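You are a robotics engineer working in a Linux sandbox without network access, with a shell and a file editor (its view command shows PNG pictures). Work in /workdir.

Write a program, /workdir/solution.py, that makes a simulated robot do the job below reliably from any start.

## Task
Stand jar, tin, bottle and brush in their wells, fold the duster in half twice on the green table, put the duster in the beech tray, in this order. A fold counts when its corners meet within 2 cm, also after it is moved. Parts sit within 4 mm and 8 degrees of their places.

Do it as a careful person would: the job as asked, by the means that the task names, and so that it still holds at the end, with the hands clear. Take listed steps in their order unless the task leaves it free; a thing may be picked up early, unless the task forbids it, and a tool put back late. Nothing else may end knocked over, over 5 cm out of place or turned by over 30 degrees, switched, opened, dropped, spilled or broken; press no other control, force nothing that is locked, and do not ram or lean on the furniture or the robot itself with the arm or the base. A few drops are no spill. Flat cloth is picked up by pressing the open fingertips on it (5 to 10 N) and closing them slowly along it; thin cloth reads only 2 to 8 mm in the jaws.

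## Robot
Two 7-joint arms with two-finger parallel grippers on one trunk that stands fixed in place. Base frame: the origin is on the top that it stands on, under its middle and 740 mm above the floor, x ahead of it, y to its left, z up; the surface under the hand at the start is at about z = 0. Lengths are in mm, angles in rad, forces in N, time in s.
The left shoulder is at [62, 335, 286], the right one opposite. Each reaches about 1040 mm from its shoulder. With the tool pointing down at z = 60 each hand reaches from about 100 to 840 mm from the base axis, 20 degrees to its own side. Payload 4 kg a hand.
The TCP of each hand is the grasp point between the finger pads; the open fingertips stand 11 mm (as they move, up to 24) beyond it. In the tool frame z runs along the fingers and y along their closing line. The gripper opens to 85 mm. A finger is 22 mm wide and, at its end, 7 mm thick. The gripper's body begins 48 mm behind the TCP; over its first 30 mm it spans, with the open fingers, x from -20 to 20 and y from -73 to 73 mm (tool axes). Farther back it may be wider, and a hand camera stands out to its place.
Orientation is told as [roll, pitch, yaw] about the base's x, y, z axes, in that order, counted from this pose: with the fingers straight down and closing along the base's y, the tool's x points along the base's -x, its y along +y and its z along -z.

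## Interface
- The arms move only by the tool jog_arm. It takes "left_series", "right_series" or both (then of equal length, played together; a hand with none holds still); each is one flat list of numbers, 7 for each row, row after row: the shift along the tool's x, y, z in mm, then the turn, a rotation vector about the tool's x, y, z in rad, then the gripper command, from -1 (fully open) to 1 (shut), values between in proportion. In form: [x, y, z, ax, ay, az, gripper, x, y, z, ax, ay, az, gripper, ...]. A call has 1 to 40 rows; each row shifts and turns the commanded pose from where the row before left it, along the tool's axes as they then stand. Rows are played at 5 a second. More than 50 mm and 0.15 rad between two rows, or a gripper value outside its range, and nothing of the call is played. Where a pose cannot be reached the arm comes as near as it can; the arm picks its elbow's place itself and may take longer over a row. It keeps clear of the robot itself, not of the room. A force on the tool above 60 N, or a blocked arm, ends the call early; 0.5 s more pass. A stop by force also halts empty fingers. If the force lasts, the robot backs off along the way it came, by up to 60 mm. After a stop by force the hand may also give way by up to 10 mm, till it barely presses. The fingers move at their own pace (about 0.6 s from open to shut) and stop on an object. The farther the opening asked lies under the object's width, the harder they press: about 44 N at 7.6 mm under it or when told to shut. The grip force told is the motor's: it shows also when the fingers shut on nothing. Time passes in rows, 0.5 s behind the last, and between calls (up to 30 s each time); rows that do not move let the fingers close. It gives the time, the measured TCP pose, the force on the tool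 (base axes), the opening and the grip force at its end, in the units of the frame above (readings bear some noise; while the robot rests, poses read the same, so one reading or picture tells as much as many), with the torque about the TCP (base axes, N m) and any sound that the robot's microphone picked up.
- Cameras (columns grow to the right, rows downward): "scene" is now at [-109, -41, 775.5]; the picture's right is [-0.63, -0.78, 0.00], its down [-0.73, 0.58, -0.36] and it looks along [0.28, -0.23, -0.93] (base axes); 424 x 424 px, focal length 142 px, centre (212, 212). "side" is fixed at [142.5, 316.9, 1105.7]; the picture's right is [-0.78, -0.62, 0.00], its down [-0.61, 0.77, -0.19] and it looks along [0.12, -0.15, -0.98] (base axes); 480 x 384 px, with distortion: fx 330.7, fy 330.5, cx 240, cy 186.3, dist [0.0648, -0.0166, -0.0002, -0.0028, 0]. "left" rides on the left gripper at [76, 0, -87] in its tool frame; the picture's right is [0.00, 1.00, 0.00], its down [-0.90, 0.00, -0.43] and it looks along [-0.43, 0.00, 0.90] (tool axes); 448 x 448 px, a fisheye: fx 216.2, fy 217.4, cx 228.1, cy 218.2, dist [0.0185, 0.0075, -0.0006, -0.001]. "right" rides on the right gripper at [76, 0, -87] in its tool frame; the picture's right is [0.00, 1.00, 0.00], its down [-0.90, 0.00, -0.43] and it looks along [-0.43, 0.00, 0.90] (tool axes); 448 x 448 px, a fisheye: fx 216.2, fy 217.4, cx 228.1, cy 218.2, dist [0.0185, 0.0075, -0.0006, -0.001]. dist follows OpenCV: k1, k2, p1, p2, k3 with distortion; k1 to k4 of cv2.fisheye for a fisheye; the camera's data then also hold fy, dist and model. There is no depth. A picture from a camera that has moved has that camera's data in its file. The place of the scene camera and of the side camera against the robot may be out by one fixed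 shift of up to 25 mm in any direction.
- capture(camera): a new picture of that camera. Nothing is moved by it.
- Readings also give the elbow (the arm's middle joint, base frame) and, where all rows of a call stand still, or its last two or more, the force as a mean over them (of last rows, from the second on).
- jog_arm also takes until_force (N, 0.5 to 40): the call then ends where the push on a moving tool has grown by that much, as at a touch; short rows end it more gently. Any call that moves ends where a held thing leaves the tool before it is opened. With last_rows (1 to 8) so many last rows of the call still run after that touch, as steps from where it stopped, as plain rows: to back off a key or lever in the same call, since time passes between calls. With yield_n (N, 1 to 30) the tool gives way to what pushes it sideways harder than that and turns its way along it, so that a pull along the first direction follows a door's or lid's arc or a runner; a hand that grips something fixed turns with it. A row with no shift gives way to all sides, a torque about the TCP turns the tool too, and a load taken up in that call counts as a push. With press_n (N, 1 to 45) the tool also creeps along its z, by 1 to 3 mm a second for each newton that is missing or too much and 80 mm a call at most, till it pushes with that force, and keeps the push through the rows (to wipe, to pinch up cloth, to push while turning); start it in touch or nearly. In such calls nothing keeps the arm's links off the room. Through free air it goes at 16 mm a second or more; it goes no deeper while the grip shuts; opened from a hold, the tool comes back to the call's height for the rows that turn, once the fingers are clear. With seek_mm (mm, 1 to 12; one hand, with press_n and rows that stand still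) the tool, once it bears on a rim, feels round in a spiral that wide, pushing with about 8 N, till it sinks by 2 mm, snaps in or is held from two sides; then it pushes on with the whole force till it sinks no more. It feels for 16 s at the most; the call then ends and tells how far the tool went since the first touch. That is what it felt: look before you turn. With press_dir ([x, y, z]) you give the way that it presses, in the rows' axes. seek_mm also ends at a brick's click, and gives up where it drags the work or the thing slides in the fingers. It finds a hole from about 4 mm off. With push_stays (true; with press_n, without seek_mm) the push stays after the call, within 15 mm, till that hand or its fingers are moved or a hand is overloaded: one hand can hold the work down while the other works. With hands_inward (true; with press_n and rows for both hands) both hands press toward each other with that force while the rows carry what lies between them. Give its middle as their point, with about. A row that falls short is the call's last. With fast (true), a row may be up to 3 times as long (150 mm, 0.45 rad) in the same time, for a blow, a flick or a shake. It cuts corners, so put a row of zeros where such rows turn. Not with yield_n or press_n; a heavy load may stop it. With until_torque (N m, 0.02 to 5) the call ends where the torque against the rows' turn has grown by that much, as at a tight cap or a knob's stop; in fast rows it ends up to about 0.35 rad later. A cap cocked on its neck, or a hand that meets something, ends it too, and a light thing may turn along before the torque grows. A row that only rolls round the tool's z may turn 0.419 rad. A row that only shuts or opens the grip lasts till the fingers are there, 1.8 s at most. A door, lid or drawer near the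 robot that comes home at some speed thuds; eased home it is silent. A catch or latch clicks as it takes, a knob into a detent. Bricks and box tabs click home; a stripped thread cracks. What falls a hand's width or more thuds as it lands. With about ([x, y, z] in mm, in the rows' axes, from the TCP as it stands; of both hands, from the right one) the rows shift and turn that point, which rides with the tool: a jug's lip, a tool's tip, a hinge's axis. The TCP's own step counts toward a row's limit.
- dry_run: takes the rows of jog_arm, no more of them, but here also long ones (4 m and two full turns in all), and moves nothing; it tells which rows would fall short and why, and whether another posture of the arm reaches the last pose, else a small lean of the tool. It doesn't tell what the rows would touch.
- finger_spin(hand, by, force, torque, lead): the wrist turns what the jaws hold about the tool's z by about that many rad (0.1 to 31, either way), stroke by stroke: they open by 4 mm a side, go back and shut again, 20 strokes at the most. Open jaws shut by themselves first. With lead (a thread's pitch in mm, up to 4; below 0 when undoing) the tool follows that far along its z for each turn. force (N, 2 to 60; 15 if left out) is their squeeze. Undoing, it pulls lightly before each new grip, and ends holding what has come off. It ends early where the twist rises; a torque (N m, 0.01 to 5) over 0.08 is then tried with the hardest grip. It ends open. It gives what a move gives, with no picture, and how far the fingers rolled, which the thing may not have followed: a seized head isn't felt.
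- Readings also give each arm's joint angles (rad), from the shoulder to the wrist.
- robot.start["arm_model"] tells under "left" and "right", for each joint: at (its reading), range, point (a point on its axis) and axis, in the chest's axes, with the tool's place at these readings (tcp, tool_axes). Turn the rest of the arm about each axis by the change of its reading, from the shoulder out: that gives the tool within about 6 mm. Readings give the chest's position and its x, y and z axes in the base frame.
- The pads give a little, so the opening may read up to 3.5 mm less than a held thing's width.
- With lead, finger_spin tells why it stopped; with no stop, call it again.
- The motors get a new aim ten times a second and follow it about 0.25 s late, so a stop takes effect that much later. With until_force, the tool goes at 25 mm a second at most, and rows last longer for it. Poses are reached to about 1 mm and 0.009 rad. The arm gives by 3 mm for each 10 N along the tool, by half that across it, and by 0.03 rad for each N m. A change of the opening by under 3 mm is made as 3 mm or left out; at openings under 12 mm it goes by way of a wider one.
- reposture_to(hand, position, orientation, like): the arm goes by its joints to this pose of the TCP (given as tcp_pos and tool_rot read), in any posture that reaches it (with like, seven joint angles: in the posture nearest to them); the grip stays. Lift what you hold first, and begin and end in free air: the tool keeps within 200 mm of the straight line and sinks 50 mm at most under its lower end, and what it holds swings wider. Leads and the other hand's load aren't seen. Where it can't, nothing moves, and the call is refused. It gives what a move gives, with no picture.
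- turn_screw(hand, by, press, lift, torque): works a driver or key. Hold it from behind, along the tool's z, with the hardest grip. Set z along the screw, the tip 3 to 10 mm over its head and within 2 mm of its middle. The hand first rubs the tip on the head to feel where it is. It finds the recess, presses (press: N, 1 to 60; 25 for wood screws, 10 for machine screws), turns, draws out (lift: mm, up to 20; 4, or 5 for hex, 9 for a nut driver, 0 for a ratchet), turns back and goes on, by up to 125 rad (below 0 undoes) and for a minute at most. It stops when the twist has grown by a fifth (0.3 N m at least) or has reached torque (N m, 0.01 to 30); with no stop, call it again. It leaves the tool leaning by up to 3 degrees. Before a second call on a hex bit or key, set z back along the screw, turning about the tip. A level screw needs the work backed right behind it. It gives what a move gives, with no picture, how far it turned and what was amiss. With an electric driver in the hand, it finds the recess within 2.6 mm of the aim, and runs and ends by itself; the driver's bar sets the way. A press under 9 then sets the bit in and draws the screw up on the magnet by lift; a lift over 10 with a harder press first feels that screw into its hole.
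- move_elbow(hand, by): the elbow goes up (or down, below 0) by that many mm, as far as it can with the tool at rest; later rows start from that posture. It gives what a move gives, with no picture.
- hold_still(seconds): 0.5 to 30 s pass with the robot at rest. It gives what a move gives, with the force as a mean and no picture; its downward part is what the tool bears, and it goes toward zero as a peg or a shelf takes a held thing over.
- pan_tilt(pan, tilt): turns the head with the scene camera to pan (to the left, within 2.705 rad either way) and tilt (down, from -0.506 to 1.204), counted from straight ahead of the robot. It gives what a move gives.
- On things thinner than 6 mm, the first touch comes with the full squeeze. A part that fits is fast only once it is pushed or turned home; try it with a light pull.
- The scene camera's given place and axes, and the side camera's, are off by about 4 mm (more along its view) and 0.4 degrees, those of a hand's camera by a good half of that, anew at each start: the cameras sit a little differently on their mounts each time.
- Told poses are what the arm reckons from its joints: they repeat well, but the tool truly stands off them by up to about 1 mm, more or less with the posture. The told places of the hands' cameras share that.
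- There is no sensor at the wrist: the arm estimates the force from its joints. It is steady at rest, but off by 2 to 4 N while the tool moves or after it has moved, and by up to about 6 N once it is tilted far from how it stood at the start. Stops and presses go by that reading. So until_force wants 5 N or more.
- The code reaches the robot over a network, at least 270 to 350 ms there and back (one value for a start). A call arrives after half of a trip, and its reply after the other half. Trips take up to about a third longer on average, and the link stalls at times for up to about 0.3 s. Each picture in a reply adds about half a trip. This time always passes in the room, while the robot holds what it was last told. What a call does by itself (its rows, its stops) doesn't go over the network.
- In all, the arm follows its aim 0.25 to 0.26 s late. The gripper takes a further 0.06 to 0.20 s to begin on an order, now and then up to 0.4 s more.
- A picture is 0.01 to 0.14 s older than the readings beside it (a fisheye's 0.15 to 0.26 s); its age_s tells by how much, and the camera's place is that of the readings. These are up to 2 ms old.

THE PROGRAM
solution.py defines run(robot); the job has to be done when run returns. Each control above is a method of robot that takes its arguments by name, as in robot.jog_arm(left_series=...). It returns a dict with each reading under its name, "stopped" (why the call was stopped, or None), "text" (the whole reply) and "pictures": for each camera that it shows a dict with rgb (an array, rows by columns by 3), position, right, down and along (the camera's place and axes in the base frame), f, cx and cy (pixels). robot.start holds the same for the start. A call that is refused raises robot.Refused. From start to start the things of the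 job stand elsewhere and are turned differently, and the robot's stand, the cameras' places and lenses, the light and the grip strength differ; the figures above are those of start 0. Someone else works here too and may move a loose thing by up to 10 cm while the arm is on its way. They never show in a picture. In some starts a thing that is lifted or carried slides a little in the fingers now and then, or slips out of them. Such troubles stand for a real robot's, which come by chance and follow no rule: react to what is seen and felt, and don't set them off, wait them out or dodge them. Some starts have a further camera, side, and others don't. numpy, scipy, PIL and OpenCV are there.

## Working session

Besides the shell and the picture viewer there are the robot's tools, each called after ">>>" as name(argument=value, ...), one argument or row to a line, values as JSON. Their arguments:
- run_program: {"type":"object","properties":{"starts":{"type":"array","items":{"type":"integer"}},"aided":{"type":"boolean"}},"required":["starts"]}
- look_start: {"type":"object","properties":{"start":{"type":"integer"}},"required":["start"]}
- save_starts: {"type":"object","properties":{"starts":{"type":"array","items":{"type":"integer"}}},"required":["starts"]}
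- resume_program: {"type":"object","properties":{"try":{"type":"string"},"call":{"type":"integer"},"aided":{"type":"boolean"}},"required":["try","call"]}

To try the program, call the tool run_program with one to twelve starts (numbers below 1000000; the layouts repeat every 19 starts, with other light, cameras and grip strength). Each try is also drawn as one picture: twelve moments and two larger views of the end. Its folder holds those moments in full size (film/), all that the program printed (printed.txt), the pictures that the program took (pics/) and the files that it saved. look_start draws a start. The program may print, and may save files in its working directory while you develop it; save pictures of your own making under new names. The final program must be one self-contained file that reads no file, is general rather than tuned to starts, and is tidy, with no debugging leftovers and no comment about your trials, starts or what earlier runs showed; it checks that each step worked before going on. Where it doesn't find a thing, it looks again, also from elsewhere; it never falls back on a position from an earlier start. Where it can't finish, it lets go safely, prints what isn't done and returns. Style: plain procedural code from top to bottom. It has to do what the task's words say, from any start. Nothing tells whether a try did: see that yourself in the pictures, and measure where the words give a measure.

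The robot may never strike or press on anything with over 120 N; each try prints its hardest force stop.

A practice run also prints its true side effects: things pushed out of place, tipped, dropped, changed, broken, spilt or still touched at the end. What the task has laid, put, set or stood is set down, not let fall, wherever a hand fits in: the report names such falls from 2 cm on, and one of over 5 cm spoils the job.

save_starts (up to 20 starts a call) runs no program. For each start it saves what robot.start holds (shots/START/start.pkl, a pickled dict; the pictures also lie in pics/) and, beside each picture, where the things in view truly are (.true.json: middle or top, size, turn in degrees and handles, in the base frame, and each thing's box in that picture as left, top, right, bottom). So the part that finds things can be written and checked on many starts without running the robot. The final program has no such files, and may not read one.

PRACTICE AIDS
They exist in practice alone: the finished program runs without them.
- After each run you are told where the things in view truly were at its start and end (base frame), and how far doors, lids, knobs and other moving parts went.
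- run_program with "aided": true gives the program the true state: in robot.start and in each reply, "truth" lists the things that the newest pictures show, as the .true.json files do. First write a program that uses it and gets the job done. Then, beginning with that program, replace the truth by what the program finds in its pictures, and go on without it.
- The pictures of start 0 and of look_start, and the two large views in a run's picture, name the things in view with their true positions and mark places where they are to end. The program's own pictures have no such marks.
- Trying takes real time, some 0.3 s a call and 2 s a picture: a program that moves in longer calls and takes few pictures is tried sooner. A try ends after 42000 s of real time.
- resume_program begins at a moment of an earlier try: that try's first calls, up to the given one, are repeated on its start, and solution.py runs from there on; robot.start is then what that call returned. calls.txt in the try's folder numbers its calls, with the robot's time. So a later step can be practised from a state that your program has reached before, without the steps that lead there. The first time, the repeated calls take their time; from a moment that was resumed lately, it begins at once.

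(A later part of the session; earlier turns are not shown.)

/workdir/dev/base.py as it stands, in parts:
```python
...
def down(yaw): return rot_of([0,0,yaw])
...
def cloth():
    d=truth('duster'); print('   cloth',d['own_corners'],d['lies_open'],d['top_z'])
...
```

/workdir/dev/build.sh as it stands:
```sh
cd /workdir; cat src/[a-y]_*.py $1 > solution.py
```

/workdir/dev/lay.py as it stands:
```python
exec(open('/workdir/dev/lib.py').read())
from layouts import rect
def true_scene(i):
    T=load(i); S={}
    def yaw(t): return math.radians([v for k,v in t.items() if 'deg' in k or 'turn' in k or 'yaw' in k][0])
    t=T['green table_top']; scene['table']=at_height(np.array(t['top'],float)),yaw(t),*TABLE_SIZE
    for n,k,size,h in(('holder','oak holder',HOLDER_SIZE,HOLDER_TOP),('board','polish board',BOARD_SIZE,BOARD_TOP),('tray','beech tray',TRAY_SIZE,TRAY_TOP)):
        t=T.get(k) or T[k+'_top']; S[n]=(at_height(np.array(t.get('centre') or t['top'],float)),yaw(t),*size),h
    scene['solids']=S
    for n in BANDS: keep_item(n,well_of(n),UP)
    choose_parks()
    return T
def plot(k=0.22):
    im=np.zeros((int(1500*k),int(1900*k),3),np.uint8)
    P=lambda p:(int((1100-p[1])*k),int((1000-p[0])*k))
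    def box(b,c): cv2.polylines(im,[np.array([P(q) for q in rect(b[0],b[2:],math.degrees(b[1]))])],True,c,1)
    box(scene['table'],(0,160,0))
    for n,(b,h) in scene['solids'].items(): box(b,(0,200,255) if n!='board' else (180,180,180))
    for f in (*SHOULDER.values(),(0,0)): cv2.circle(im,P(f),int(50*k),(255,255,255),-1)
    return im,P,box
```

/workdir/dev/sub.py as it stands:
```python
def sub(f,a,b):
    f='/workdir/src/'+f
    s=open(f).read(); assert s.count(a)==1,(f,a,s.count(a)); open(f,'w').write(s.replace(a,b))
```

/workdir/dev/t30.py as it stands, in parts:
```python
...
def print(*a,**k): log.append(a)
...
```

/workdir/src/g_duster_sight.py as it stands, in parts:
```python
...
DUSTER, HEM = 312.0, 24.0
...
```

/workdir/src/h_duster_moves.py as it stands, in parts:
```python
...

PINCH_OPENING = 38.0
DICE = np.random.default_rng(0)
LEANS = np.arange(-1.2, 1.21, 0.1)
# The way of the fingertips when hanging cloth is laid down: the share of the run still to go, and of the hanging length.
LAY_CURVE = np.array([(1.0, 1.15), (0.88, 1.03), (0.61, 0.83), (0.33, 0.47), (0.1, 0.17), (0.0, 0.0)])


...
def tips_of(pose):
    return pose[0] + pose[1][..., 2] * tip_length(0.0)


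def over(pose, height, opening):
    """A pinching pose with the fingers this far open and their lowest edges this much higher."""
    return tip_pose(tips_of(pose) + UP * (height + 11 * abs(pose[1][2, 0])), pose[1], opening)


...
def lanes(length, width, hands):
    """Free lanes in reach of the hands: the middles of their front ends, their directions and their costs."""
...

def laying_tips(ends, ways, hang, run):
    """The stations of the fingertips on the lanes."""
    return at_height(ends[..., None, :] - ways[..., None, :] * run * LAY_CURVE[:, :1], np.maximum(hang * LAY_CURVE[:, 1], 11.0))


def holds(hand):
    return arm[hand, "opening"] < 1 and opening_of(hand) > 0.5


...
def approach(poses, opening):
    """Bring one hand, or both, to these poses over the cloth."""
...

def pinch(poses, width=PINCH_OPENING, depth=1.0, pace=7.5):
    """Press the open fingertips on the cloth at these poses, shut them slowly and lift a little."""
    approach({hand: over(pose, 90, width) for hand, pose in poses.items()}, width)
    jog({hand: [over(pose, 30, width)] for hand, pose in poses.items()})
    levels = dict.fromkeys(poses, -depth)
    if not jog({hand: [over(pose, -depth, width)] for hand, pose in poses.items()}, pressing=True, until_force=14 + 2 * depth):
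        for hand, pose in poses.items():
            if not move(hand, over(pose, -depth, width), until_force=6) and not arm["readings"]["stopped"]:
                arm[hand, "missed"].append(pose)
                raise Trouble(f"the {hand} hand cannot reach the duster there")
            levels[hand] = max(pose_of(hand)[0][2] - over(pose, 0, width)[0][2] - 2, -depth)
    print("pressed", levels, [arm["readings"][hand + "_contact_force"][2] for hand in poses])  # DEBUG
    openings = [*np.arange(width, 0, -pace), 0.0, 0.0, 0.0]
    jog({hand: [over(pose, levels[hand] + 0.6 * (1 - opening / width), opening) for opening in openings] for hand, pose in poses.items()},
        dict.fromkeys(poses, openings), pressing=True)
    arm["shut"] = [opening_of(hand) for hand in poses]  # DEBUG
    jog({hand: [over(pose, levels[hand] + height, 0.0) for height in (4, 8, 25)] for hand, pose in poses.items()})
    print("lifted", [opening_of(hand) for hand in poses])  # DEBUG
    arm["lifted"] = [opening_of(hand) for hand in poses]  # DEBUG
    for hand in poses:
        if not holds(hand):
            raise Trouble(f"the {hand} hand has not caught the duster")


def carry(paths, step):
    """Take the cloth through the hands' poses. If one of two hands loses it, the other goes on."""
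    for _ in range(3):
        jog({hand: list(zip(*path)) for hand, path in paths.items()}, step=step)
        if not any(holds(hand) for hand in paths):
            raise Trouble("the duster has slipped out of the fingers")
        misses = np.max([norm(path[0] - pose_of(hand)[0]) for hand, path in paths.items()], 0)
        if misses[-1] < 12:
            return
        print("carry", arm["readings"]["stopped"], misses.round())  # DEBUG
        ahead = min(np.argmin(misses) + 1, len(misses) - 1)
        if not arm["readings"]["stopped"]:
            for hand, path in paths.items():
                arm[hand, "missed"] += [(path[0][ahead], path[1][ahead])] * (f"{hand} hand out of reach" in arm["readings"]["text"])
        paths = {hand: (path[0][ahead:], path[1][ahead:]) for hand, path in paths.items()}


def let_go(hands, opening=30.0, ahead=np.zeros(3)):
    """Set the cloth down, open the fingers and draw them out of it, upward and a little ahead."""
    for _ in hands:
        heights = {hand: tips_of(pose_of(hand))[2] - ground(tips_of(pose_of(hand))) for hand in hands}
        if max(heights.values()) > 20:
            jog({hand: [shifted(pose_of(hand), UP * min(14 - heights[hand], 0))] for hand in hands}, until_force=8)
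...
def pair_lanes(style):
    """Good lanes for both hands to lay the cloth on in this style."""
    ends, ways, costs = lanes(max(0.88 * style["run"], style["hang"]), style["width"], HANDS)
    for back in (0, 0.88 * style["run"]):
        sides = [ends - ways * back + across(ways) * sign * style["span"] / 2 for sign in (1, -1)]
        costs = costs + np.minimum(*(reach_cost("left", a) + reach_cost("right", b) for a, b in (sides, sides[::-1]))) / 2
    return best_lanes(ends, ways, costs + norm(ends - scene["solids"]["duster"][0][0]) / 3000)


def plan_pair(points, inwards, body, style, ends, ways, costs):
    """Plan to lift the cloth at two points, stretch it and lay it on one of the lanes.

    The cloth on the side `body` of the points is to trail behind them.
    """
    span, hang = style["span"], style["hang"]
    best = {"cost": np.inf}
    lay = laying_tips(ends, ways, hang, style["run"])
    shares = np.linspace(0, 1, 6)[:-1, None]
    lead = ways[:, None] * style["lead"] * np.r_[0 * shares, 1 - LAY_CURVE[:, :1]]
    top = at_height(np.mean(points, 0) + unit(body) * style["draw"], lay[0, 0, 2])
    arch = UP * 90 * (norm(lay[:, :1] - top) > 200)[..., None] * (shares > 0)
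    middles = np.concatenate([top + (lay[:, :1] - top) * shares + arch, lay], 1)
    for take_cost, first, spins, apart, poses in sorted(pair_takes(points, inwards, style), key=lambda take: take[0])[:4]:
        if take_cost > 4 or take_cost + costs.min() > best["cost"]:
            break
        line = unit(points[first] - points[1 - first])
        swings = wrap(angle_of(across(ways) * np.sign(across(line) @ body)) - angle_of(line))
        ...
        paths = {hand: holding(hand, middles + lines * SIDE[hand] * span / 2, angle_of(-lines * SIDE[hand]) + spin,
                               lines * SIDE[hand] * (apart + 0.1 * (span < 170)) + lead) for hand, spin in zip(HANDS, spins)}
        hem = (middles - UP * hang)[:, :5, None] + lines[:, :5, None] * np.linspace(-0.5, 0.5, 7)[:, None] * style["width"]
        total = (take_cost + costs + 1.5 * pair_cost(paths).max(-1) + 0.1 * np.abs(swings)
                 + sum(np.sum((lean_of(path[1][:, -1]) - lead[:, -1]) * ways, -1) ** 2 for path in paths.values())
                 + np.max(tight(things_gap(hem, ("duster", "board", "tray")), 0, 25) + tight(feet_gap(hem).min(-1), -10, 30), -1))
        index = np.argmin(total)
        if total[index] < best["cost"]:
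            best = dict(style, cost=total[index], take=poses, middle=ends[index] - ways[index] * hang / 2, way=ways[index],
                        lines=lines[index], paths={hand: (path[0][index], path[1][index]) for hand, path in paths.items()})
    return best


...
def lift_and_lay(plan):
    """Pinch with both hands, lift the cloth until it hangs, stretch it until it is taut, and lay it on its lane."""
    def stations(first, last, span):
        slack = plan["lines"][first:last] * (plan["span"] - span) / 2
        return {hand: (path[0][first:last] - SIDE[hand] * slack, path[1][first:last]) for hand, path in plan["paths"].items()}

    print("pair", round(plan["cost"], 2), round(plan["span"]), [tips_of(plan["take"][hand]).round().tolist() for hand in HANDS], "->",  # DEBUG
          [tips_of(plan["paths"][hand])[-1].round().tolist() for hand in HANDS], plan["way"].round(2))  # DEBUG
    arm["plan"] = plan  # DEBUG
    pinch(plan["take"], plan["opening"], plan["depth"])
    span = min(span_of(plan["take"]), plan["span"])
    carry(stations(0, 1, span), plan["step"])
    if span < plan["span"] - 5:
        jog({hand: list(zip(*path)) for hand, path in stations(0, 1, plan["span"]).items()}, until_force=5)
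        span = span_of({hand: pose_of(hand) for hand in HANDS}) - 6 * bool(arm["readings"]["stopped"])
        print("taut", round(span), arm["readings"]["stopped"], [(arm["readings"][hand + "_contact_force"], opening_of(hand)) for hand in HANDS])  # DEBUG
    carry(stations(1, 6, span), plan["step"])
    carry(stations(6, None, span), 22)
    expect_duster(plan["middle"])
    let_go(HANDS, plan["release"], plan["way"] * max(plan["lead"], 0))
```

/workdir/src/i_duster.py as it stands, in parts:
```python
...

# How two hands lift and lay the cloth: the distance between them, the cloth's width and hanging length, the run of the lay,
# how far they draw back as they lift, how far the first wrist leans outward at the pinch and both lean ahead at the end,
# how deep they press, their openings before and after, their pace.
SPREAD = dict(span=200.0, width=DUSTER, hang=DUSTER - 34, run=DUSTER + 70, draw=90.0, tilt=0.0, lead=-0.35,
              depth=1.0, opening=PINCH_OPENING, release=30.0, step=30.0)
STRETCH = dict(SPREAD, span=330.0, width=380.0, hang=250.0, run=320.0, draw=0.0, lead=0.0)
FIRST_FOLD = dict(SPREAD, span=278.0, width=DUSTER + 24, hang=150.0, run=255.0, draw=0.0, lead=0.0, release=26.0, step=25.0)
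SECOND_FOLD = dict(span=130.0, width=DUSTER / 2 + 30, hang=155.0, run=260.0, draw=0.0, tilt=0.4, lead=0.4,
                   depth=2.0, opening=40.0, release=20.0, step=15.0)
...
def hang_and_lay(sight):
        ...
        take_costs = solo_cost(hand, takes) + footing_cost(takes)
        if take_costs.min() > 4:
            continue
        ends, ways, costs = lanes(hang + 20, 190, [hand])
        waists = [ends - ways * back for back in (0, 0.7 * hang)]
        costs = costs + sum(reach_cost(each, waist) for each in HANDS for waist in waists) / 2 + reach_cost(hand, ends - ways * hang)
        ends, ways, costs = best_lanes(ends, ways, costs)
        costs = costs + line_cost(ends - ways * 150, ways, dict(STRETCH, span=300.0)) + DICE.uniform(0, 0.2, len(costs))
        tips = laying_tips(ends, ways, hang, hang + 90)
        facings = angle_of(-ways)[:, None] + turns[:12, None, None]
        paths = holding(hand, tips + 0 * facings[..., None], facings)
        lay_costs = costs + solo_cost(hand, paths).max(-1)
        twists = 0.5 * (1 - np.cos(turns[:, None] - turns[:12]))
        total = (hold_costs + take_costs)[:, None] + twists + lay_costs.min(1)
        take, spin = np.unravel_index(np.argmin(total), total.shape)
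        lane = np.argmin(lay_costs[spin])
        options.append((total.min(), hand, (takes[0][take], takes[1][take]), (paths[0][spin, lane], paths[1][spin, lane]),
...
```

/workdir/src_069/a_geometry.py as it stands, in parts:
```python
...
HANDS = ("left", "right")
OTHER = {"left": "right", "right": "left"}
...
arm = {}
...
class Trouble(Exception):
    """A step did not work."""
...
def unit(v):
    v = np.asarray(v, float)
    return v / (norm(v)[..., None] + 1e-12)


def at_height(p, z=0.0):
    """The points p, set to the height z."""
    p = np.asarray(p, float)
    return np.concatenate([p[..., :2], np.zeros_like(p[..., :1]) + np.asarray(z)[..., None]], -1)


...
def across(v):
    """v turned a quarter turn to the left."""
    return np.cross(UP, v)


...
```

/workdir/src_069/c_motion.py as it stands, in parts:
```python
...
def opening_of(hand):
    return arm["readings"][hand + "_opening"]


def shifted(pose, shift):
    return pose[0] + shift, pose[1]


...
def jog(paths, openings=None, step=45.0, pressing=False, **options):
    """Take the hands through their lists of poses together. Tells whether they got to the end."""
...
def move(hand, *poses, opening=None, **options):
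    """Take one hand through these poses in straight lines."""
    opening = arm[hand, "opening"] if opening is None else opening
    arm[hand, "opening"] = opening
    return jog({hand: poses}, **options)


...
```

```bash
cd /workdir; cat dev/xc.py; echo ------; cat dev/x38.py; echo -----; cat dev/enq.py
```

```text
def rel2(tag,hand,way):
    capture('scene'); C=true_corners()-tips_of(pose_of(hand)); a=across(way)
    print('!',tag,' '.join(f'({c@way:.0f},{c@a:.0f},{c[2]:.0f})' for c in C),opening_of(hand))
def frame(robot,run='062_start11',k=6):
    spy=resume(robot,run,k); spy.quiet=True
    s=look_at_duster(240.,8.); q=quarter_of(s); C=true_corners(); m=s['box'][0]
    lay=np.array([-.5,-.87,0]); sp=-min(q['ways'],key=lambda w:w@lay); F=-max(q['ways'],key=lambda w:w@lay)
    return s,q,m,sp,F
def edge_carry(edge,out,inner,width,length,diag=False,tilt=.1,depth=-1.8,lead=.3,release=24.,land=0.,n=4):
    hand='left'; tray,angle=scene["solids"]["tray"][0][:2]; hang=length-inner*.6; point=edge-out*(inner-width/2); half=length/2
    st=np.array([(-half-80,hang+45),(-half-35,hang+28),(-half-8+land,hang+8),(-half+25+land,hang-14),(-half*.15,.55*hang),(half*.4,.24*hang),(half+6-inner*.7,18)])
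    opts=[]
    for spin,way in itertools.product((-np.pi/2,np.pi/2),heading(angle+(np.arange(4)+.5*diag)*np.pi/2)):
        take=pinching(hand,point,angle_of(out)+spin,tilt*out); tips=at_height(tray+way*st[:,:1],st[:,1]); L=way*np.linspace(0,lead,len(tips))[:,None]
        path=holding(hand,tips,angle_of(way)+spin,L)
        opts.append((solo_cost(hand,take)+np.max(strain(hand,path))+.03*np.max(wrap(facing_of(path[1])-angle_of(tips-SHOULDER[hand]))**2)+2*norm(lean_of(path[1][-1])-L[-1])**2,take,path,way))
    c,take,path,way=min(opts,key=lambda o:o[0])
    pinch({hand:take},width,depth); rel2(f'lifted {arm["shut"]}',hand,out); shot('lifted',hand,edge,70,n)
    body=edge-out*length*.6; height=hang+120; shares=np.array([0,.2,.5,.8,1]); start=tips_of(pose_of(hand))
    carry({hand:holding(hand,at_height(start+(body-start)*shares[:,None],np.linspace(start[2],height,5)),facing_of(pose_of(hand)[1]))},20); rel2('air',hand,out)
    above=holding(hand,at_height(tips_of(path)[0],height),facing_of(path[1][0]))
    travel(hand,above,lowest=min(above[0][2],pose_of(hand)[0][2]),step=30); rel2('there',hand,way); shot('there',hand,tips_of(pose_of(hand))-UP*70,120,n)
    carry({hand:path},20); rel2('laid',hand,way); shot('laid',hand,tray,120,n)
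    expect_duster(tray); let_go([hand],release,way*lead*1.3); s=look_at_duster(240.,8.); rel2('end',hand,way); print('!',gaps()); closeup(tray,'end',dist=250,half=130); save_crops(n)
def trail_test(q,turns,h,L,n=4,logs=(),inner=40.,width=56.,spin=None,step=15.):
    "turns: list of (length, heading change) for the tips' path"
    hand='left'; d=q['closed']; tray,angle=scene["solids"]["tray"][0][:2]; hang=221-inner
    T=q['corner']-d*221; a=angle_of(d); P=[(T,a)]
    for length,da in turns:
        m=max(1,round(max(length/20,abs(da)/.12)))
        for i in range(m): T=T+heading(a+da/m/2)*length/m; a+=da/m; P.append((T,a))
    way=max(heading(angle+(np.arange(4)+.5)*np.pi/2),key=lambda w:w@heading(a)); print('! end tips',T.round(),(tray-way*105).round(),round(math.degrees(a)),round(math.degrees(angle_of(way))))
    Ts=np.array([p[0] for p in P]); As=np.array([p[1] for p in P]); tips=at_height(Ts+heading(As)*L,h)
    if spin is None: spin=min((-np.pi/2,np.pi/2),key=lambda s:np.abs(wrap(As+s-angle_of(tips-SHOULDER[hand]))).max())
    take=pinching(hand,q['corner']-d*(inner-width/2),angle_of(d)+spin,.1*d)
    pinch({hand:take},width,-1.8); rel2(f'lifted {arm["shut"]}',hand,d)
    path=holding(hand,tips,As+spin); last=0
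    for k in [int(f*len(P)) for f in logs]+[len(P)]:
        carry({hand:(path[0][last:k],path[1][last:k])},step); last=k; rel2(f'at {k}',hand,heading(As[k-1])); shot(f'{k}',hand,tips[k-1]*[1,1,.3]-heading(As[k-1])*50,140,n)
    end=at_height(tray+way*(118-inner),18); s=np.array([.35,.7,1]); z=np.array([.72,.38,0])
    ends=at_height(tips[-1]+(end-tips[-1])*s[:,None],18+(h-18)*z)
    carry({hand:holding(hand,ends,angle_of(way)+spin,way*.3*s[:,None])},step); rel2('laid',hand,way); shot('laid',hand,tray,130,n)
    expect_duster(tray); let_go([hand],24.,way*.4); s=look_at_duster(240.,8.); print('!',gaps()); closeup(tray,'end',dist=250,half=130); save_crops(n)
def scoop(hand,edge,out,inner,width,spin,tilt0,tilt1,press,share=1.0):
    "inner finger stays (share=1) at `inner` from the edge; the outer one sweeps in on the table"
    def pose(o,h):
        t=tilt0+(tilt1-tilt0)*(1-o/width); axes=tool_axes(angle_of(out)+spin,out*t)
        mid=edge-out*inner+out*(o/2*share+width/2*(1-share))
        return tip_pose(at_height(mid,h+(o/2+7*(t>0))*abs(math.sin(t))),axes,o)
    approach({hand:pose(width,90)},width); move(hand,pose(width,25)); f0=arm['readings'][hand+'_contact_force'][2]
    jog({hand:[pose(width,-press)]*3},pressing=True); print('! press',arm['readings'][hand+'_contact_force'][2],f0,round(pose_of(hand)[0][2]-pose(width,0)[0][2],1))
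    os=[*np.arange(width,0,-5.),0.,0.,0.]; k=len(os)*2//3
    for part in (os[:k],os[k:]):
        jog({hand:[pose(o,-press) for o in part]},{hand:part},pressing=True); print('! press',opening_of(hand),arm['readings'][hand+'_contact_force'][2],round(pose_of(hand)[0][2]-pose(opening_of(hand),0)[0][2],1))
        shot('closing',hand,edge-out*inner/2,60,4)
    arm['shut']=[opening_of(hand)]
    jog({hand:[pose(0.,h) for h in (3,8,25)]})
def carry_test(edge,out,inner,length,diag,grab,lead=.3,release=24.,land=0.,n=4,side=0.,spins=(-np.pi/2,np.pi/2)):
    hand='left'; tray,angle=scene["solids"]["tray"][0][:2]; hang=length-inner*.8; half=length/2
    st=np.array([(-half-80,hang+45),(-half-35,hang+28),(-half-8+land,hang+8),(-half+25+land,hang-14),(-half*.15,.55*hang),(half*.3,.24*hang),(half-6-inner*.85,18)])
    opts=[]
    for spin,way in itertools.product(spins,heading(angle+(np.arange(4)+.5*diag)*np.pi/2)):
        take=pinching(hand,edge,angle_of(out)+spin); tips=at_height(tray+way*st[:,:1]+across(way)*side,st[:,1]); L=way*np.linspace(0,lead,len(tips))[:,None]
        path=holding(hand,tips,angle_of(way)+spin,L)
        opts.append((solo_cost(hand,take)+np.max(strain(hand,path))+.03*np.max(wrap(facing_of(path[1])-angle_of(tips-SHOULDER[hand]))**2)+2*norm(lean_of(path[1][-1])-L[-1])**2,spin,path,way))
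    c,spin,path,way=min(opts,key=lambda o:o[0])
    grab(spin); rel2(f'lifted {arm["shut"]}',hand,out); shot('lifted',hand,edge,70,n)
    body=edge-out*length*.7; height=hang+120; shares=np.array([0,.2,.5,.8,1]); start=tips_of(pose_of(hand))
    carry({hand:holding(hand,at_height(start+(body-start)*shares[:,None],np.linspace(start[2],height,5)),facing_of(pose_of(hand)[1]))},20); rel2('air',hand,out); shot('air',hand,tips_of(pose_of(hand))-UP*70,120,n)
    above=holding(hand,at_height(tips_of(path)[0],height),facing_of(path[1][0]))
    travel(hand,above,lowest=min(above[0][2],pose_of(hand)[0][2]),step=30); rel2('there',hand,way); shot('there',hand,tips_of(pose_of(hand))-UP*70,120,n)
    carry({hand:path},20); rel2('laid',hand,way); shot('laid',hand,tray,120,n)
    expect_duster(tray); let_go([hand],release,way*lead*1.3); s=look_at_duster(240.,8.); rel2('end',hand,way); print('!',gaps()); closeup(tray,'end',dist=250,half=130); save_crops(n)
def straddle(hand,mid,facing,width,press,lean=np.zeros(3),rate=4.):
    def pose(o,h): return over(tip_pose(at_height(mid),tool_axes(facing,lean)),h,o)
    approach({hand:pose(width,90)},width); move(hand,pose(width,25))
    jog({hand:[pose(width,-press)]*3},pressing=True); print('! press',arm['readings'][hand+'_contact_force'][2],round(pose_of(hand)[0][2]-pose(width,0)[0][2],1)); shot('down',hand,mid,70,4)
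    os=[*np.arange(width,0,-rate),0.,0.,0.]; k=len(os)//2
    for part in (os[:k],os[k:]):
        jog({hand:[pose(o,-press) for o in part]},{hand:part},pressing=True); print('! press',opening_of(hand),arm['readings'][hand+'_contact_force'][2],round(pose_of(hand)[0][2]-pose(opening_of(hand),0)[0][2],1))
    shot('closed',hand,mid,70,4)
    arm['shut']=[opening_of(hand)]
    jog({hand:[pose(0.,h) for h in (3,8,25)]})
------
old_takes=pair_takes
def hem_takes(points, inwards, opening):
    takes=[]; lam=arm['V'].get('lam',.45)
    for first in (0,1):
        choices=[[(spin,pinching(hand,points[i],angle_of(inwards[i])+spin,-(0. if i else lam)*inwards[i])) for spin in (0,np.pi)] for hand,i in zip(HANDS,(first,1-first))]
        for left,right in itertools.product(*choices):
            poses={"left":left[1],"right":right[1]}
            takes.append((pair_cost(poses)+sum(footing_cost(p,opening) for p in poses.values()),first,(left[0],right[0]),0.15,poses))
    return takes
def first_fold(s,shift):
    best,(ends,ways,costs)={"cost":np.inf},pair_lanes(FIRST_FOLD)
    costs=costs+line_cost(ends-ways*DUSTER/4,ways,SECOND_FOLD)
    for (doubt,(a,b),inward),sign in itertools.product([l for l in middle_lines(s) if l[0]<8],(1,-1)):
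        line=unit(b-a); style=dict(FIRST_FOLD,span=min(norm(b-a),CROSSES_APART)+12); d=inward*sign*shift
        plan=plan_pair((a-6*line+d,b+6*line+d),(line,-line),inward*sign,style,ends,ways,costs)
        best=min(best,dict(plan,cost=plan["cost"]+doubt/10+0.2*(sign<0)),key=lambda o:o["cost"])
    lift_and_lay(best)
def show_half(s,m):
    C=true_corners(); inw=m['inward']; al=across(inw); e=m['edge']
    print('! half',m['depths'].round(),m['hems'].round(),' '.join(f'({(c-e)@inw:.0f},{(c-e)@al:.0f},{c[2]:.0f})' for c in C))
def second_fold(half):
    global pair_takes
    V=arm['V']; W=V.get('width',40.); up=(80-W)/2*.8; lam=V.get('lam',.45)
    set_curve(SECOND_FOLD,[(-250-up,180+up),(-235-up,150+up),(-170-up,122+up),(-120-up*.7,100+up*.7),(-65,55),(-20,20),(0,11)])
    ends,ways,costs=pair_lanes(SECOND_FOLD); pair_takes=hem_takes; inw=half['inward']
    low=half['edge']-inw*(half['hems'][1]-HEM-1.5)
    points=low+inw*(V.get('bite',2.5)+11*math.cos(lam))+across(inw)*V.get('phase',0),half['fold']-inw*9+across(inw)*V.get('phase2',0); line=unit(points[1]-points[0])
    style=dict(SECOND_FOLD,span=norm(points[1]-points[0])+V.get('extra',0),opening=W)
    plan=min((plan_pair(points,(line,-line),across(line)*sign,style,ends,ways,costs) for sign in (1,-1)),key=lambda p:p['cost']); pair_takes=old_takes
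    print('! cost',plan['cost'],[lean_of(plan['take'][h][1]).round(2) for h in HANDS]); plan.update(depth=V.get('depth',2.))
    if V.get('lay'): return traced_lay(plan,V.get('marks',()),pics=False)
    pinch(plan["take"],plan["opening"],plan['depth']); carry({h:(p[0][:1],p[1][:1]) for h,p in plan["paths"].items()},25)
    trace('top',across(plan['lines'][0])*np.sign(across(plan['lines'][-1])@plan['way']))
def run(robot):
    V=arm['V']=variant(); state_of(robot,'flat'); s=look_at_duster(400.,2.)
    first_fold(s,V.get('shift',4.5)); s=look_at_duster(320.,4.); half=half_of(s); record(1,s,half); show_half(s,half); crop(s['view'],s['box'][0],180,'half'); clock('half')
    second_fold(half)

def run(robot):
    V=arm['V']=variant(); s,half=half_state(robot)
    try: second_fold(half)
    except Trouble as t: print('!',t)
-----
import sys,os,glob
for f in glob.glob('/workdir/dev/q/*'): os.remove(f)
for i,a in enumerate(sys.argv[1:]): open(f'/workdir/dev/q/{i:02d}','w').write('dict('+a+')')
```

```bash
cd /workdir; for r in runs/09[7-9]_* runs/10[0-6]_* ; do echo "== $r"; grep -E "^(!|TROUBLE)" $r/printed.txt | cut -c1-150 | grep -E "variant|hem|gap"; done 2>/dev/null; cat dev/t21.py; cat dev/t32.py; python3 dev/t32.py 096
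```

```text
== runs/097_start6
! variant {'pre': 35, 'pic': 1}
! hem left [[9.1], 2.2, 1.9, 1.9] 1.9
== runs/098_start15
! variant {'pre': 35, 'pic': 1}
! hem left [[10.1], 2.4, 2.4, 2.4] 2.7
== runs/099_start15
! variant {'depth': 8.0}
! hem left [[24.0, 20.1], 2.4, 2.4, 2.4] 2.0
== runs/100_start3
! variant {'f': 1, 'marks': (1, 2, 3)}
! gap [5, 55]
== runs/101_start15
! variant {'bite': 15}
! hem left [[8.4, 5.9], 3.1, 3.1, 3.1] 3.1
== runs/102_start15
! variant {'bite': 2}
! hem left [[7.1, 9.8], 4.1, 3.7, 3.7] 2.4
== runs/103_start15
! variant {'phase': -5}
! hem left [[9.6, 9.7], 3.7, 3.7, 3.7] 2.7
== runs/104_start15
! variant {'phase': 5}
! hem left [[9.0, 9.3], 2.4, 2.4, 2.4] 2.4
== runs/105_start3
! variant {'f': 1, 'marks': (2, 3, 4), 'curve': [(-330, 172), (-305, 152), (-255, 135), (-165, 118), (-85, 75), (-30, 32), (0, 11)]}
! gap [4, 8]
== runs/106_start3
! variant {'f': 1, 'marks': (3, 4), 'curve': [(-380, 172), (-350, 154), (-281, 124), (-209, 70), (-150, 30), (-75, 25), (0, 11)]}
! gap [5, 35]
exec(open('/workdir/dev/lay.py').read())
import builtins
ims=[]
for h in HANDS: arm[h,'missed']=[]
for i in ([int(a) for a in sys.argv[1:]] or range(19)):
    t0=time.time(); T=true_scene(i); im,P,box=plot(.2); expect_duster(np.array([350.,0,0]))
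    e,w,c=pair_lanes(SPREAD); mm=e-w*132; L=e,w,c+np.minimum(line_cost(mm,across(w),FIRST_FOLD),.5+line_cost(mm,w,FIRST_FOLD)); best={'cost':np.inf}
    for k in np.argsort(L[2])[:3]:
        e,w=L[0][k],L[1][k]; m=e-w*130; a=across(w)
        p=plan_pair((m+a*100,m-a*100),(-a,a),-w,SPREAD,*L); best=min(best,p,key=lambda o:o['cost'])
    out=f'{i}: spread {L[2].min():.1f}/{best["cost"]:.1f}'
    if best['cost']<np.inf:
        w=best['way']; m=at_height(best['middle'])+w*5; a=across(w); box((m,angle_of(w),312,312),(255,80,0)); cv2.arrowedLine(im,P(m),P(m+w*150),(255,80,0)); expect_duster(m)
        p=plan_first_fold([(0,np.array([m-a*132,m+a*132]),w),(6,np.array([m-w*132,m+w*132]),a)]); out+=f' first {p.get("floor",0):.1f}/{p["cost"]:.1f}'
        if p['cost']<np.inf:
            w=p['way']; m=at_height(p['middle'])+w*8; box((m,angle_of(w),156,312),(255,255,0)); expect_duster(m); cv2.arrowedLine(im,P(m),P(m+w*80),(255,255,0))
            p=plan_second_fold(dict(inward=w,hem=m-w*78,fold=m+w*78)); out+=f' second {p["cost"]:.1f}'
            if p['cost']<np.inf:
                w2=p['way']; m=at_height(p['middle'])+w2*10; box((m,angle_of(w2),156,156),(255,0,255)); expect_duster(m); cv2.arrowedLine(im,P(m),P(m+w2*80),(255,0,255))
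                out+=f' sw {wrap(angle_of(p["lines"][-1])-angle_of(p["lines"][0])):.1f} lean {[lean_of(p["take"][h][1])[:2].round(1).tolist() for h in HANDS]}'
                line=p['lines'][-1]*np.sign(p['lines'][0]@w); d=unit(w2+line)
                p=plan_stowing(m-d*90,-d); out+=f' stow {p["hand"]} {p["cost"]:.1f} {lean_of(p["take"][1])[:2].round(1)} {lean_of(p["path"][1][-1])[:2].round(1)}'
                cv2.arrowedLine(im,P(tips_of(p['path'])[0]),P(tips_of(p['path'])[-1]),(255,0,255))
    print(out,f'{time.time()-t0:.0f}s',flush=True)
    cv2.putText(im,str(i),(3,14),0,.5,(255,255,255)); ims.append(im[:240])
sheet(ims,5,scale=.85)
exec(open('/workdir/dev/lib.py').read())
import re
ims=[]
for run in sys.argv[1:]:
    R=[json.loads(l) for l in open(f'/workdir/runs/{run}/rec.jsonl')]; L=open(f'/workdir/runs/{run}/log.txt').read()
    for a,b in zip(R,R[1:]):
        if a['stage']==1 and b['stage']==2:
            m=a['m']; inw=np.array(m['inward']); hem=np.array(m['hem']); C=np.array(a['C'])
            seg=L[L.index(f'sight v{a["v"]:03d}'):]; tips=np.array(eval(re.search(r'pair \S+ \S+ (\[\[.*?\]\])',seg)[1])); pr=re.search(r'pressed (\{.*?\}) (\[.*?\])',seg)
            h=int(np.argmin(norm(tips-hem))); lean=np.array(b['takeleans'][h]); D=np.array(b['C']); g=max(norm(D[i]-D[j]) for i in range(4) for j in range(i))
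            print(run[4:],a['v'],'call',a['call'],'LR'[h],f'lean {-lean@inw:.2f}','lev',round(list(eval(pr[1]).values())[h],1),'F',eval(pr[2])[h],eval(pr[2])[1-h],'shut',b['shut'][h],'lift',b['lifted'][h],b['lifted'][1-h],'hem',round(m['hems'][1],1),'dep',round(m['depths'][1],1),'c',np.sort((C-hem)@inw).round().astype(int).tolist(),'q',round(g))
            v=pkl(f'/workdir/runs/{run}/v{a["v"]:03d}.pkl'); s=np.linspace(-1,1,200); P=hem+UP*2+inw*(15-50*s[30:170,None,None])+across(inw)*50*s[None,:,None]
            im=bgr(sample(v['rgb'],project(v,P))); cv2.circle(im,(100,100),2,(0,0,255),-1); cv2.putText(im,f'{run[9:]}:{a["v"]} {b["lifted"][h]}',(2,12),0,.4,(255,255,255)); ims.append(im)
sheet(ims,7)Traceback (most recent call last):
  File "/workdir/dev/t32.py", line 5, in <module>
    R=[json.loads(l) for l in open(f'/workdir/runs/{run}/rec.jsonl')]; L=open(f'/workdir/runs/{run}/log.txt').read()
                              ~~~~^^^^^^^^^^^^^^^^^^^^^^^^^^^^^^^^^^
FileNotFoundError: [Errno 2] No such file or directory: '/workdir/runs/096/rec.jsonl'
```

```bash
cd /workdir; cp -r src src_096; python3 - <<'EOF'
exec(open('/workdir/dev/sub.py').read())
H='h_duster_moves.py'; I='i_duster.py'
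sub(H,'''# The way of the fingertips when hanging cloth is laid down: the share of the run still to go, and of the hanging length.
LAY_CURVE = np.array([(1.0, 1.15), (0.88, 1.03), (0.61, 0.83), (0.33, 0.47), (0.1, 0.17), (0.0, 0.0)])
''','''# The stations of the fingertips when hanging cloth is laid down. Its hem is dragged a little as soon as it touches, which
# draws its corners out. Each is: how far from the end, in hanging lengths and in drags, and the height in hanging lengths.
LAY_CURVE = np.array([(1.03, 1.15, 1.15), (1.0, 1.0, 1.01), (0.9, 0.78, 0.9), (0.79, 0.3, 0.79), (0.5, 0.07, 0.5), (0.2, 0, 0.21), (0, 0, 0)])
''')
sub(H,'''def laying_tips(ends, ways, hang, run):
    """The stations of the fingertips on the lanes."""
    return at_height(ends[..., None, :] - ways[..., None, :] * run * LAY_CURVE[:, :1], np.maximum(hang * LAY_CURVE[:, 1], 11.0))
''','''def laying_tips(ends, ways, hang, drag):
    """The stations of the fingertips on the lanes."""
    back = hang * LAY_CURVE[:, :1] + drag * LAY_CURVE[:, 1:2]
    return at_height(ends[..., None, :] - ways[..., None, :] * back, np.maximum(hang * LAY_CURVE[:, 2], 11.0))
''')
sub(H,'''def pinch(poses, width=PINCH_OPENING, depth=1.0, pace=7.5):
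    """Press the open fingertips on the cloth at these poses, shut them slowly and lift a little."""
    approach({hand: over(pose, 90, width) for hand, pose in poses.items()}, width)
    jog(''','''def gather(poses, width, depth, pace=7.5):
    """Press the open fingertips on the cloth at these poses, shut them slowly and lift a little."""
    jog(''')
sub(H,'''    arm["lifted"] = [opening_of(hand) for hand in poses]  # DEBUG
    for hand in poses:
        if not holds(hand):
            raise Trouble(f"the {hand} hand has not caught the duster")
''','''    arm["lifted"] = [opening_of(hand) for hand in poses]  # DEBUG


def pinch(poses, width=PINCH_OPENING, depth=1.0, pace=7.5):
    """Bring one hand or both to the cloth and pick it up at these poses."""
    approach({hand: over(pose, 90, width) for hand, pose in poses.items()}, width)
    gather(poses, width, depth, pace)
    for hand in poses:
        if not holds(hand):
            raise Trouble(f"the {hand} hand has not caught the duster")


def catch_both_layers(plan):
    """The first hand is to hold two layers. While its opening tells of only one, it pinches anew close by."""
    hand, width = plan["first"], plan["opening"]
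    pose = plan["take"][hand]
    inward = unit(tips_of(plan["take"][OTHER[hand]]) - tips_of(pose))
    for bite, aside in ((-5.0, 0.0), (0.0, -5.0), (7.0, 5.0), (-7.0, 8.0)):
        if opening_of(hand) > ONE_LAYER:
            return
        print("again", hand, opening_of(hand), bite, aside)  # DEBUG
        arm["again"] = arm.get("again", []) + [opening_of(hand)]  # DEBUG
        move(hand, over(pose, 4, 0.0))
        jog({hand: [over(pose, height, width) for height in (4, 4, 4, 12)]}, {hand: [width] * 4})
        gather({hand: shifted(pose, inward * bite + across(inward) * aside)}, width, plan["depth"])
    if opening_of(hand) <= ONE_LAYER:
        raise Trouble("only the upper layer of the duster comes up")
''')
sub(H,'''PINCH_OPENING = 38.0
''','''PINCH_OPENING = 38.0
# The most that the jaws read on one pinched layer of cloth.
ONE_LAYER = 2.75
''')
sub(H,'''    ends, ways, costs = lanes(max(0.88 * style["run"], style["hang"]), style["width"], HANDS)
    for back in (0, 0.88 * style["run"]):
''','''    ends, ways, costs = lanes(style["hang"] + style["drag"], style["width"], HANDS)
    for back in (0, style["hang"] + style["drag"]):
''')
sub(H,'''    lay = laying_tips(ends, ways, hang, style["run"])
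''','''    lay = laying_tips(ends, ways, hang, style["drag"])
''')
sub(H,'''np.r_[0 * shares, 1 - LAY_CURVE[:, :1]]''','''np.r_[0 * shares, np.linspace(0, 1, len(LAY_CURVE))[:, None]]''')
sub(H,'''best = dict(style, cost=total[index], take=poses, middle=''','''best = dict(style, cost=total[index], take=poses, first=HANDS[first], middle=''')
sub(H,'''    pinch(plan["take"], plan["opening"], plan["depth"])
''','''    pinch(plan["take"], plan["opening"], plan["depth"])
    if plan["tilt"]:
        catch_both_layers(plan)
''')
sub(I,'''hanging length, the run of the lay,''','''hanging length, its drag,''')
sub(I,'hang=DUSTER - 34, run=DUSTER + 70,','hang=DUSTER - 34, drag=70.0,')
sub(I,'hang=250.0, run=320.0,','hang=250.0, drag=40.0,')
sub(I,'hang=150.0, run=255.0,','hang=150.0, drag=150.0,')
sub(I,'hang=155.0, run=260.0,','hang=155.0, drag=150.0,')
sub(I,'laying_tips(ends, ways, hang, hang + 90)','laying_tips(ends, ways, hang, 30.0)')
EOF
sh dev/build.sh ""; cat dev/lib.py | head -20; cat dev/lay.py | head -20; timeout 560 python3 dev/t21.py 0 1 2 3 4 5 6 7 8 9 > out/t21a.txt 2>&1 & timeout 560 python3 dev/t21.py 10 11 12 13 14 15 16 17 18 > out/t21b.txt 2>&1; wait; cut -c1-90 out/t21a.txt out/t21b.txt | grep -v "^edge\|^line"
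```

```text
import glob,pickle,sys,json,os,time
sys.path.insert(0,'/workdir/dev')
for _f in sorted(glob.glob('/workdir/src/[a-y]_*.py')): exec(compile(open(_f).read(),_f,'exec'))
from layouts import load
def start_views(i):
    s=pickle.load(open(f'/workdir/shots/{i}/start.pkl','rb')); note(s)
    return {c:make_view(p,c) for c,p in s['pictures'].items()}
def bgr(im): return np.clip(im,0,255).astype(np.uint8)[...,::-1].copy()
def sheet(ims,n,out='/workdir/out/t.png',scale=1):
    H=max(i.shape[0] for i in ims); W=max(i.shape[1] for i in ims)
    ims=[cv2.copyMakeBorder(i,0,H-i.shape[0],0,W-i.shape[1],0) for i in ims]
    while len(ims)%n: ims.append(ims[0]*0)
    im=np.vstack([np.hstack(ims[k:k+n]) for k in range(0,len(ims),n)])
    cv2.imwrite(out,cv2.resize(im,None,fx=scale,fy=scale,interpolation=cv2.INTER_AREA if scale<1 else cv2.INTER_CUBIC))
def pkl(path):
    d=pickle.load(open(path,'rb')); note(d['readings']); scene.update(d['scene']); v=make_view(d['picture'],d['camera']); v['truth']=d.get('truth'); return v
def run_views(run,ks=None):
    fs=sorted(glob.glob(f'/workdir/runs/{run}/v*.pkl'))
    return [pkl(f) for k,f in enumerate(fs,1) if ks is None or k in ks]
_h=open('/workdir/dev/harness.py').read(); exec(_h[_h.index('def draw_sight'):_h.index('# end of shared') if '# end of shared' in _h else None])
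exec(open('/workdir/dev/lib.py').read())
from layouts import rect
def true_scene(i):
    T=load(i); S={}
    def yaw(t): return math.radians([v for k,v in t.items() if 'deg' in k or 'turn' in k or 'yaw' in k][0])
    t=T['green table_top']; scene['table']=at_height(np.array(t['top'],float)),yaw(t),*TABLE_SIZE
    for n,k,size,h in(('holder','oak holder',HOLDER_SIZE,HOLDER_TOP),('board','polish board',BOARD_SIZE,BOARD_TOP),('tray','beech tray',TRAY_SIZE,TRAY_TOP)):
        t=T.get(k) or T[k+'_top']; S[n]=(at_height(np.array(t.get('centre') or t['top'],float)),yaw(t),*size),h
    scene['solids']=S
    for n in BANDS: keep_item(n,well_of(n),UP)
    choose_parks()
    return T
def plot(k=0.22):
    im=np.zeros((int(1500*k),int(1900*k),3),np.uint8)
    P=lambda p:(int((1100-p[1])*k),int((1000-p[0])*k))
    def box(b,c): cv2.polylines(im,[np.array([P(q) for q in rect(b[0],b[2:],math.degrees(b[1]))])],True,c,1)
    box(scene['table'],(0,160,0))
    for n,(b,h) in scene['solids'].items(): box(b,(0,200,255) if n!='board' else (180,180,180))
    for f in (*SHOULDER.values(),(0,0)): cv2.circle(im,P(f),int(50*k),(255,255,255),-1)
    return im,P,box
0: spread 0.5/0.8 first 0.6/1.2 second 1.8 sw 0.5 lean [[-0.3, 0.3], [0.0, -0.0]] stow lef
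1: spread 0.5/0.8 first 0.6/1.1 second 0.6 sw 1.2 lean [[0.4, -0.1], [0.0, -0.0]] stow lef
2: spread 0.6/1.1 first 0.3/1.2 second 9.3 sw -0.2 lean [[-0.4, -0.0], [0.0, -0.0]] stow l
3: spread 0.4/2.4 first 0.4/1.3 second 2.0 sw -1.4 lean [[0.0, -0.0], [0.4, -0.0]] stow le
4: spread 1.6/9.1 first 1.1/4.8 second 6.2 sw -3.0 lean [[0.4, -0.1], [0.4, -0.1]] stow le
5: spread 0.4/0.9 first 0.3/1.1 second 0.4 sw 0.0 lean [[-0.1, 0.4], [0.0, -0.0]] stow lef
6: spread 0.6/0.7 first 0.5/1.3 second 6.7 sw 0.7 lean [[0.0, -0.0], [-0.5, -0.0]] stow le
7: spread 1.6/2.3 first 1.6/5.3 second 4.8 sw -1.0 lean [[0.1, 0.4], [0.1, 0.4]] stow left
8: spread 0.4/2.4 first 0.4/1.3 second 2.0 sw -1.4 lean [[0.0, -0.0], [0.4, -0.0]] stow le
9: spread 0.3/0.5 first 0.4/0.9 second 0.6 sw -1.2 lean [[-0.1, 0.1], [0.3, -0.3]] stow le
10: spread 0.2/0.9 first 0.2/0.8 second 1.8 sw -1.6 lean [[0.0, -0.0], [0.4, -0.0]] stow l
11: spread 0.4/1.1 first 0.5/1.0 second 0.6 sw 0.0 lean [[-0.1, 0.4], [0.1, -0.2]] stow le
12: spread 0.4/1.7 first 0.4/1.5 second 0.9 sw -0.2 lean [[-0.1, 0.4], [0.1, -0.2]] stow l
13: spread 1.2/6.2 first 0.9/3.6 second 2.3 sw -0.3 lean [[-0.1, 0.4], [0.1, -0.3]] stow l
14: spread 1.9/5.7 first 1.8/3.9 second 4.6 sw -2.6 lean [[-0.4, 0.1], [0.0, -0.0]] stow l
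15: spread 0.3/0.7 first 0.4/1.0 second 0.6 sw 0.2 lean [[0.0, 0.0], [-0.3, -0.2]] stow le
16: spread 0.4/0.6 first 0.6/2.6 second 1.1 sw 0.0 lean [[0.2, 0.4], [0.0, 0.0]] stow left
17: spread 0.1/0.6 first 0.2/0.6 second 0.5 sw 0.0 lean [[-0.1, 0.4], [0.0, -0.0]] stow le
18: spread 0.5/1.1 first 0.3/1.1 second 0.6 sw -0.5 lean [[-0.2, 0.3], [0.0, -0.0]] stow l
```

```bash
cd /workdir; sed 's#^import builtins#import builtins\nFIRST_FOLD["drag"]=SECOND_FOLD["drag"]=70.#' dev/t21.py > dev/t21s.py; (timeout 560 python3 dev/t21s.py 2 4 6 16 > out/t21a.txt 2>&1 &) ; timeout 560 python3 dev/t21s.py 7 13 14 3 > out/t21b.txt 2>&1; sleep 5; cut -c1-130 out/t21a.txt out/t21b.txt | grep -v "^edge\|^line"; timeout 400 python3 dev/t21.py 2 4 6 7 13 14 16 3 > /dev/null
```

```text
2: spread 0.6/1.1 first 0.3/1.0 second 3.6 sw -0.5 lean [[-0.4, 0.1], [0.0, -0.0]] stow left 0.1 [-0. -0.] [0.2 0.2] 6s
4: spread 1.6/9.1 first 0.9/2.6 second 1.9 sw -1.4 lean [[-0.4, 0.1], [0.0, -0.0]] stow left 0.3 [ 0. -0.] [-0.1  0.4] 4s
6: spread 0.6/0.7 first 0.2/0.9 second 0.3 sw 0.0 lean [[0.0, 0.0], [-0.3, -0.3]] stow left 0.3 [0. 0.] [-0.2  0.2] 4s
16: spread 0.4/0.6 first 0.3/1.0 second 0.5 sw 0.3 lean [[0.4, 0.2], [0.0, 0.0]] stow left 0.6 [0. 0.] [-0.3 -0.3] 4s
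7: spread 1.6/2.3 first 1.4/2.9 second 3.3 sw -1.9 lean [[-0.4, -0.1], [0.0, 0.0]] stow left 0.1 [-0. -0.] [ 0.2 -0.2] 5s
13: spread 1.2/6.2 first 0.8/2.3 second 0.8 sw -0.9 lean [[-0.3, 0.2], [0.0, -0.0]] stow left 0.1 [ 0. -0.] [ 0.2 -0.2] 6s
14: spread 1.9/5.7 first 0.8/2.2 second 1.2 sw -0.7 lean [[-0.4, 0.1], [0.0, -0.0]] stow left 0.1 [-0.  0.] [0.2 0.2] 5s
3: spread 0.4/2.4 first 0.2/0.5 second 1.4 sw -0.2 lean [[0.3, 0.0], [0.1, -0.0]] stow left 0.0 [ 0. -0.] [0.1 0.2] 7s
```

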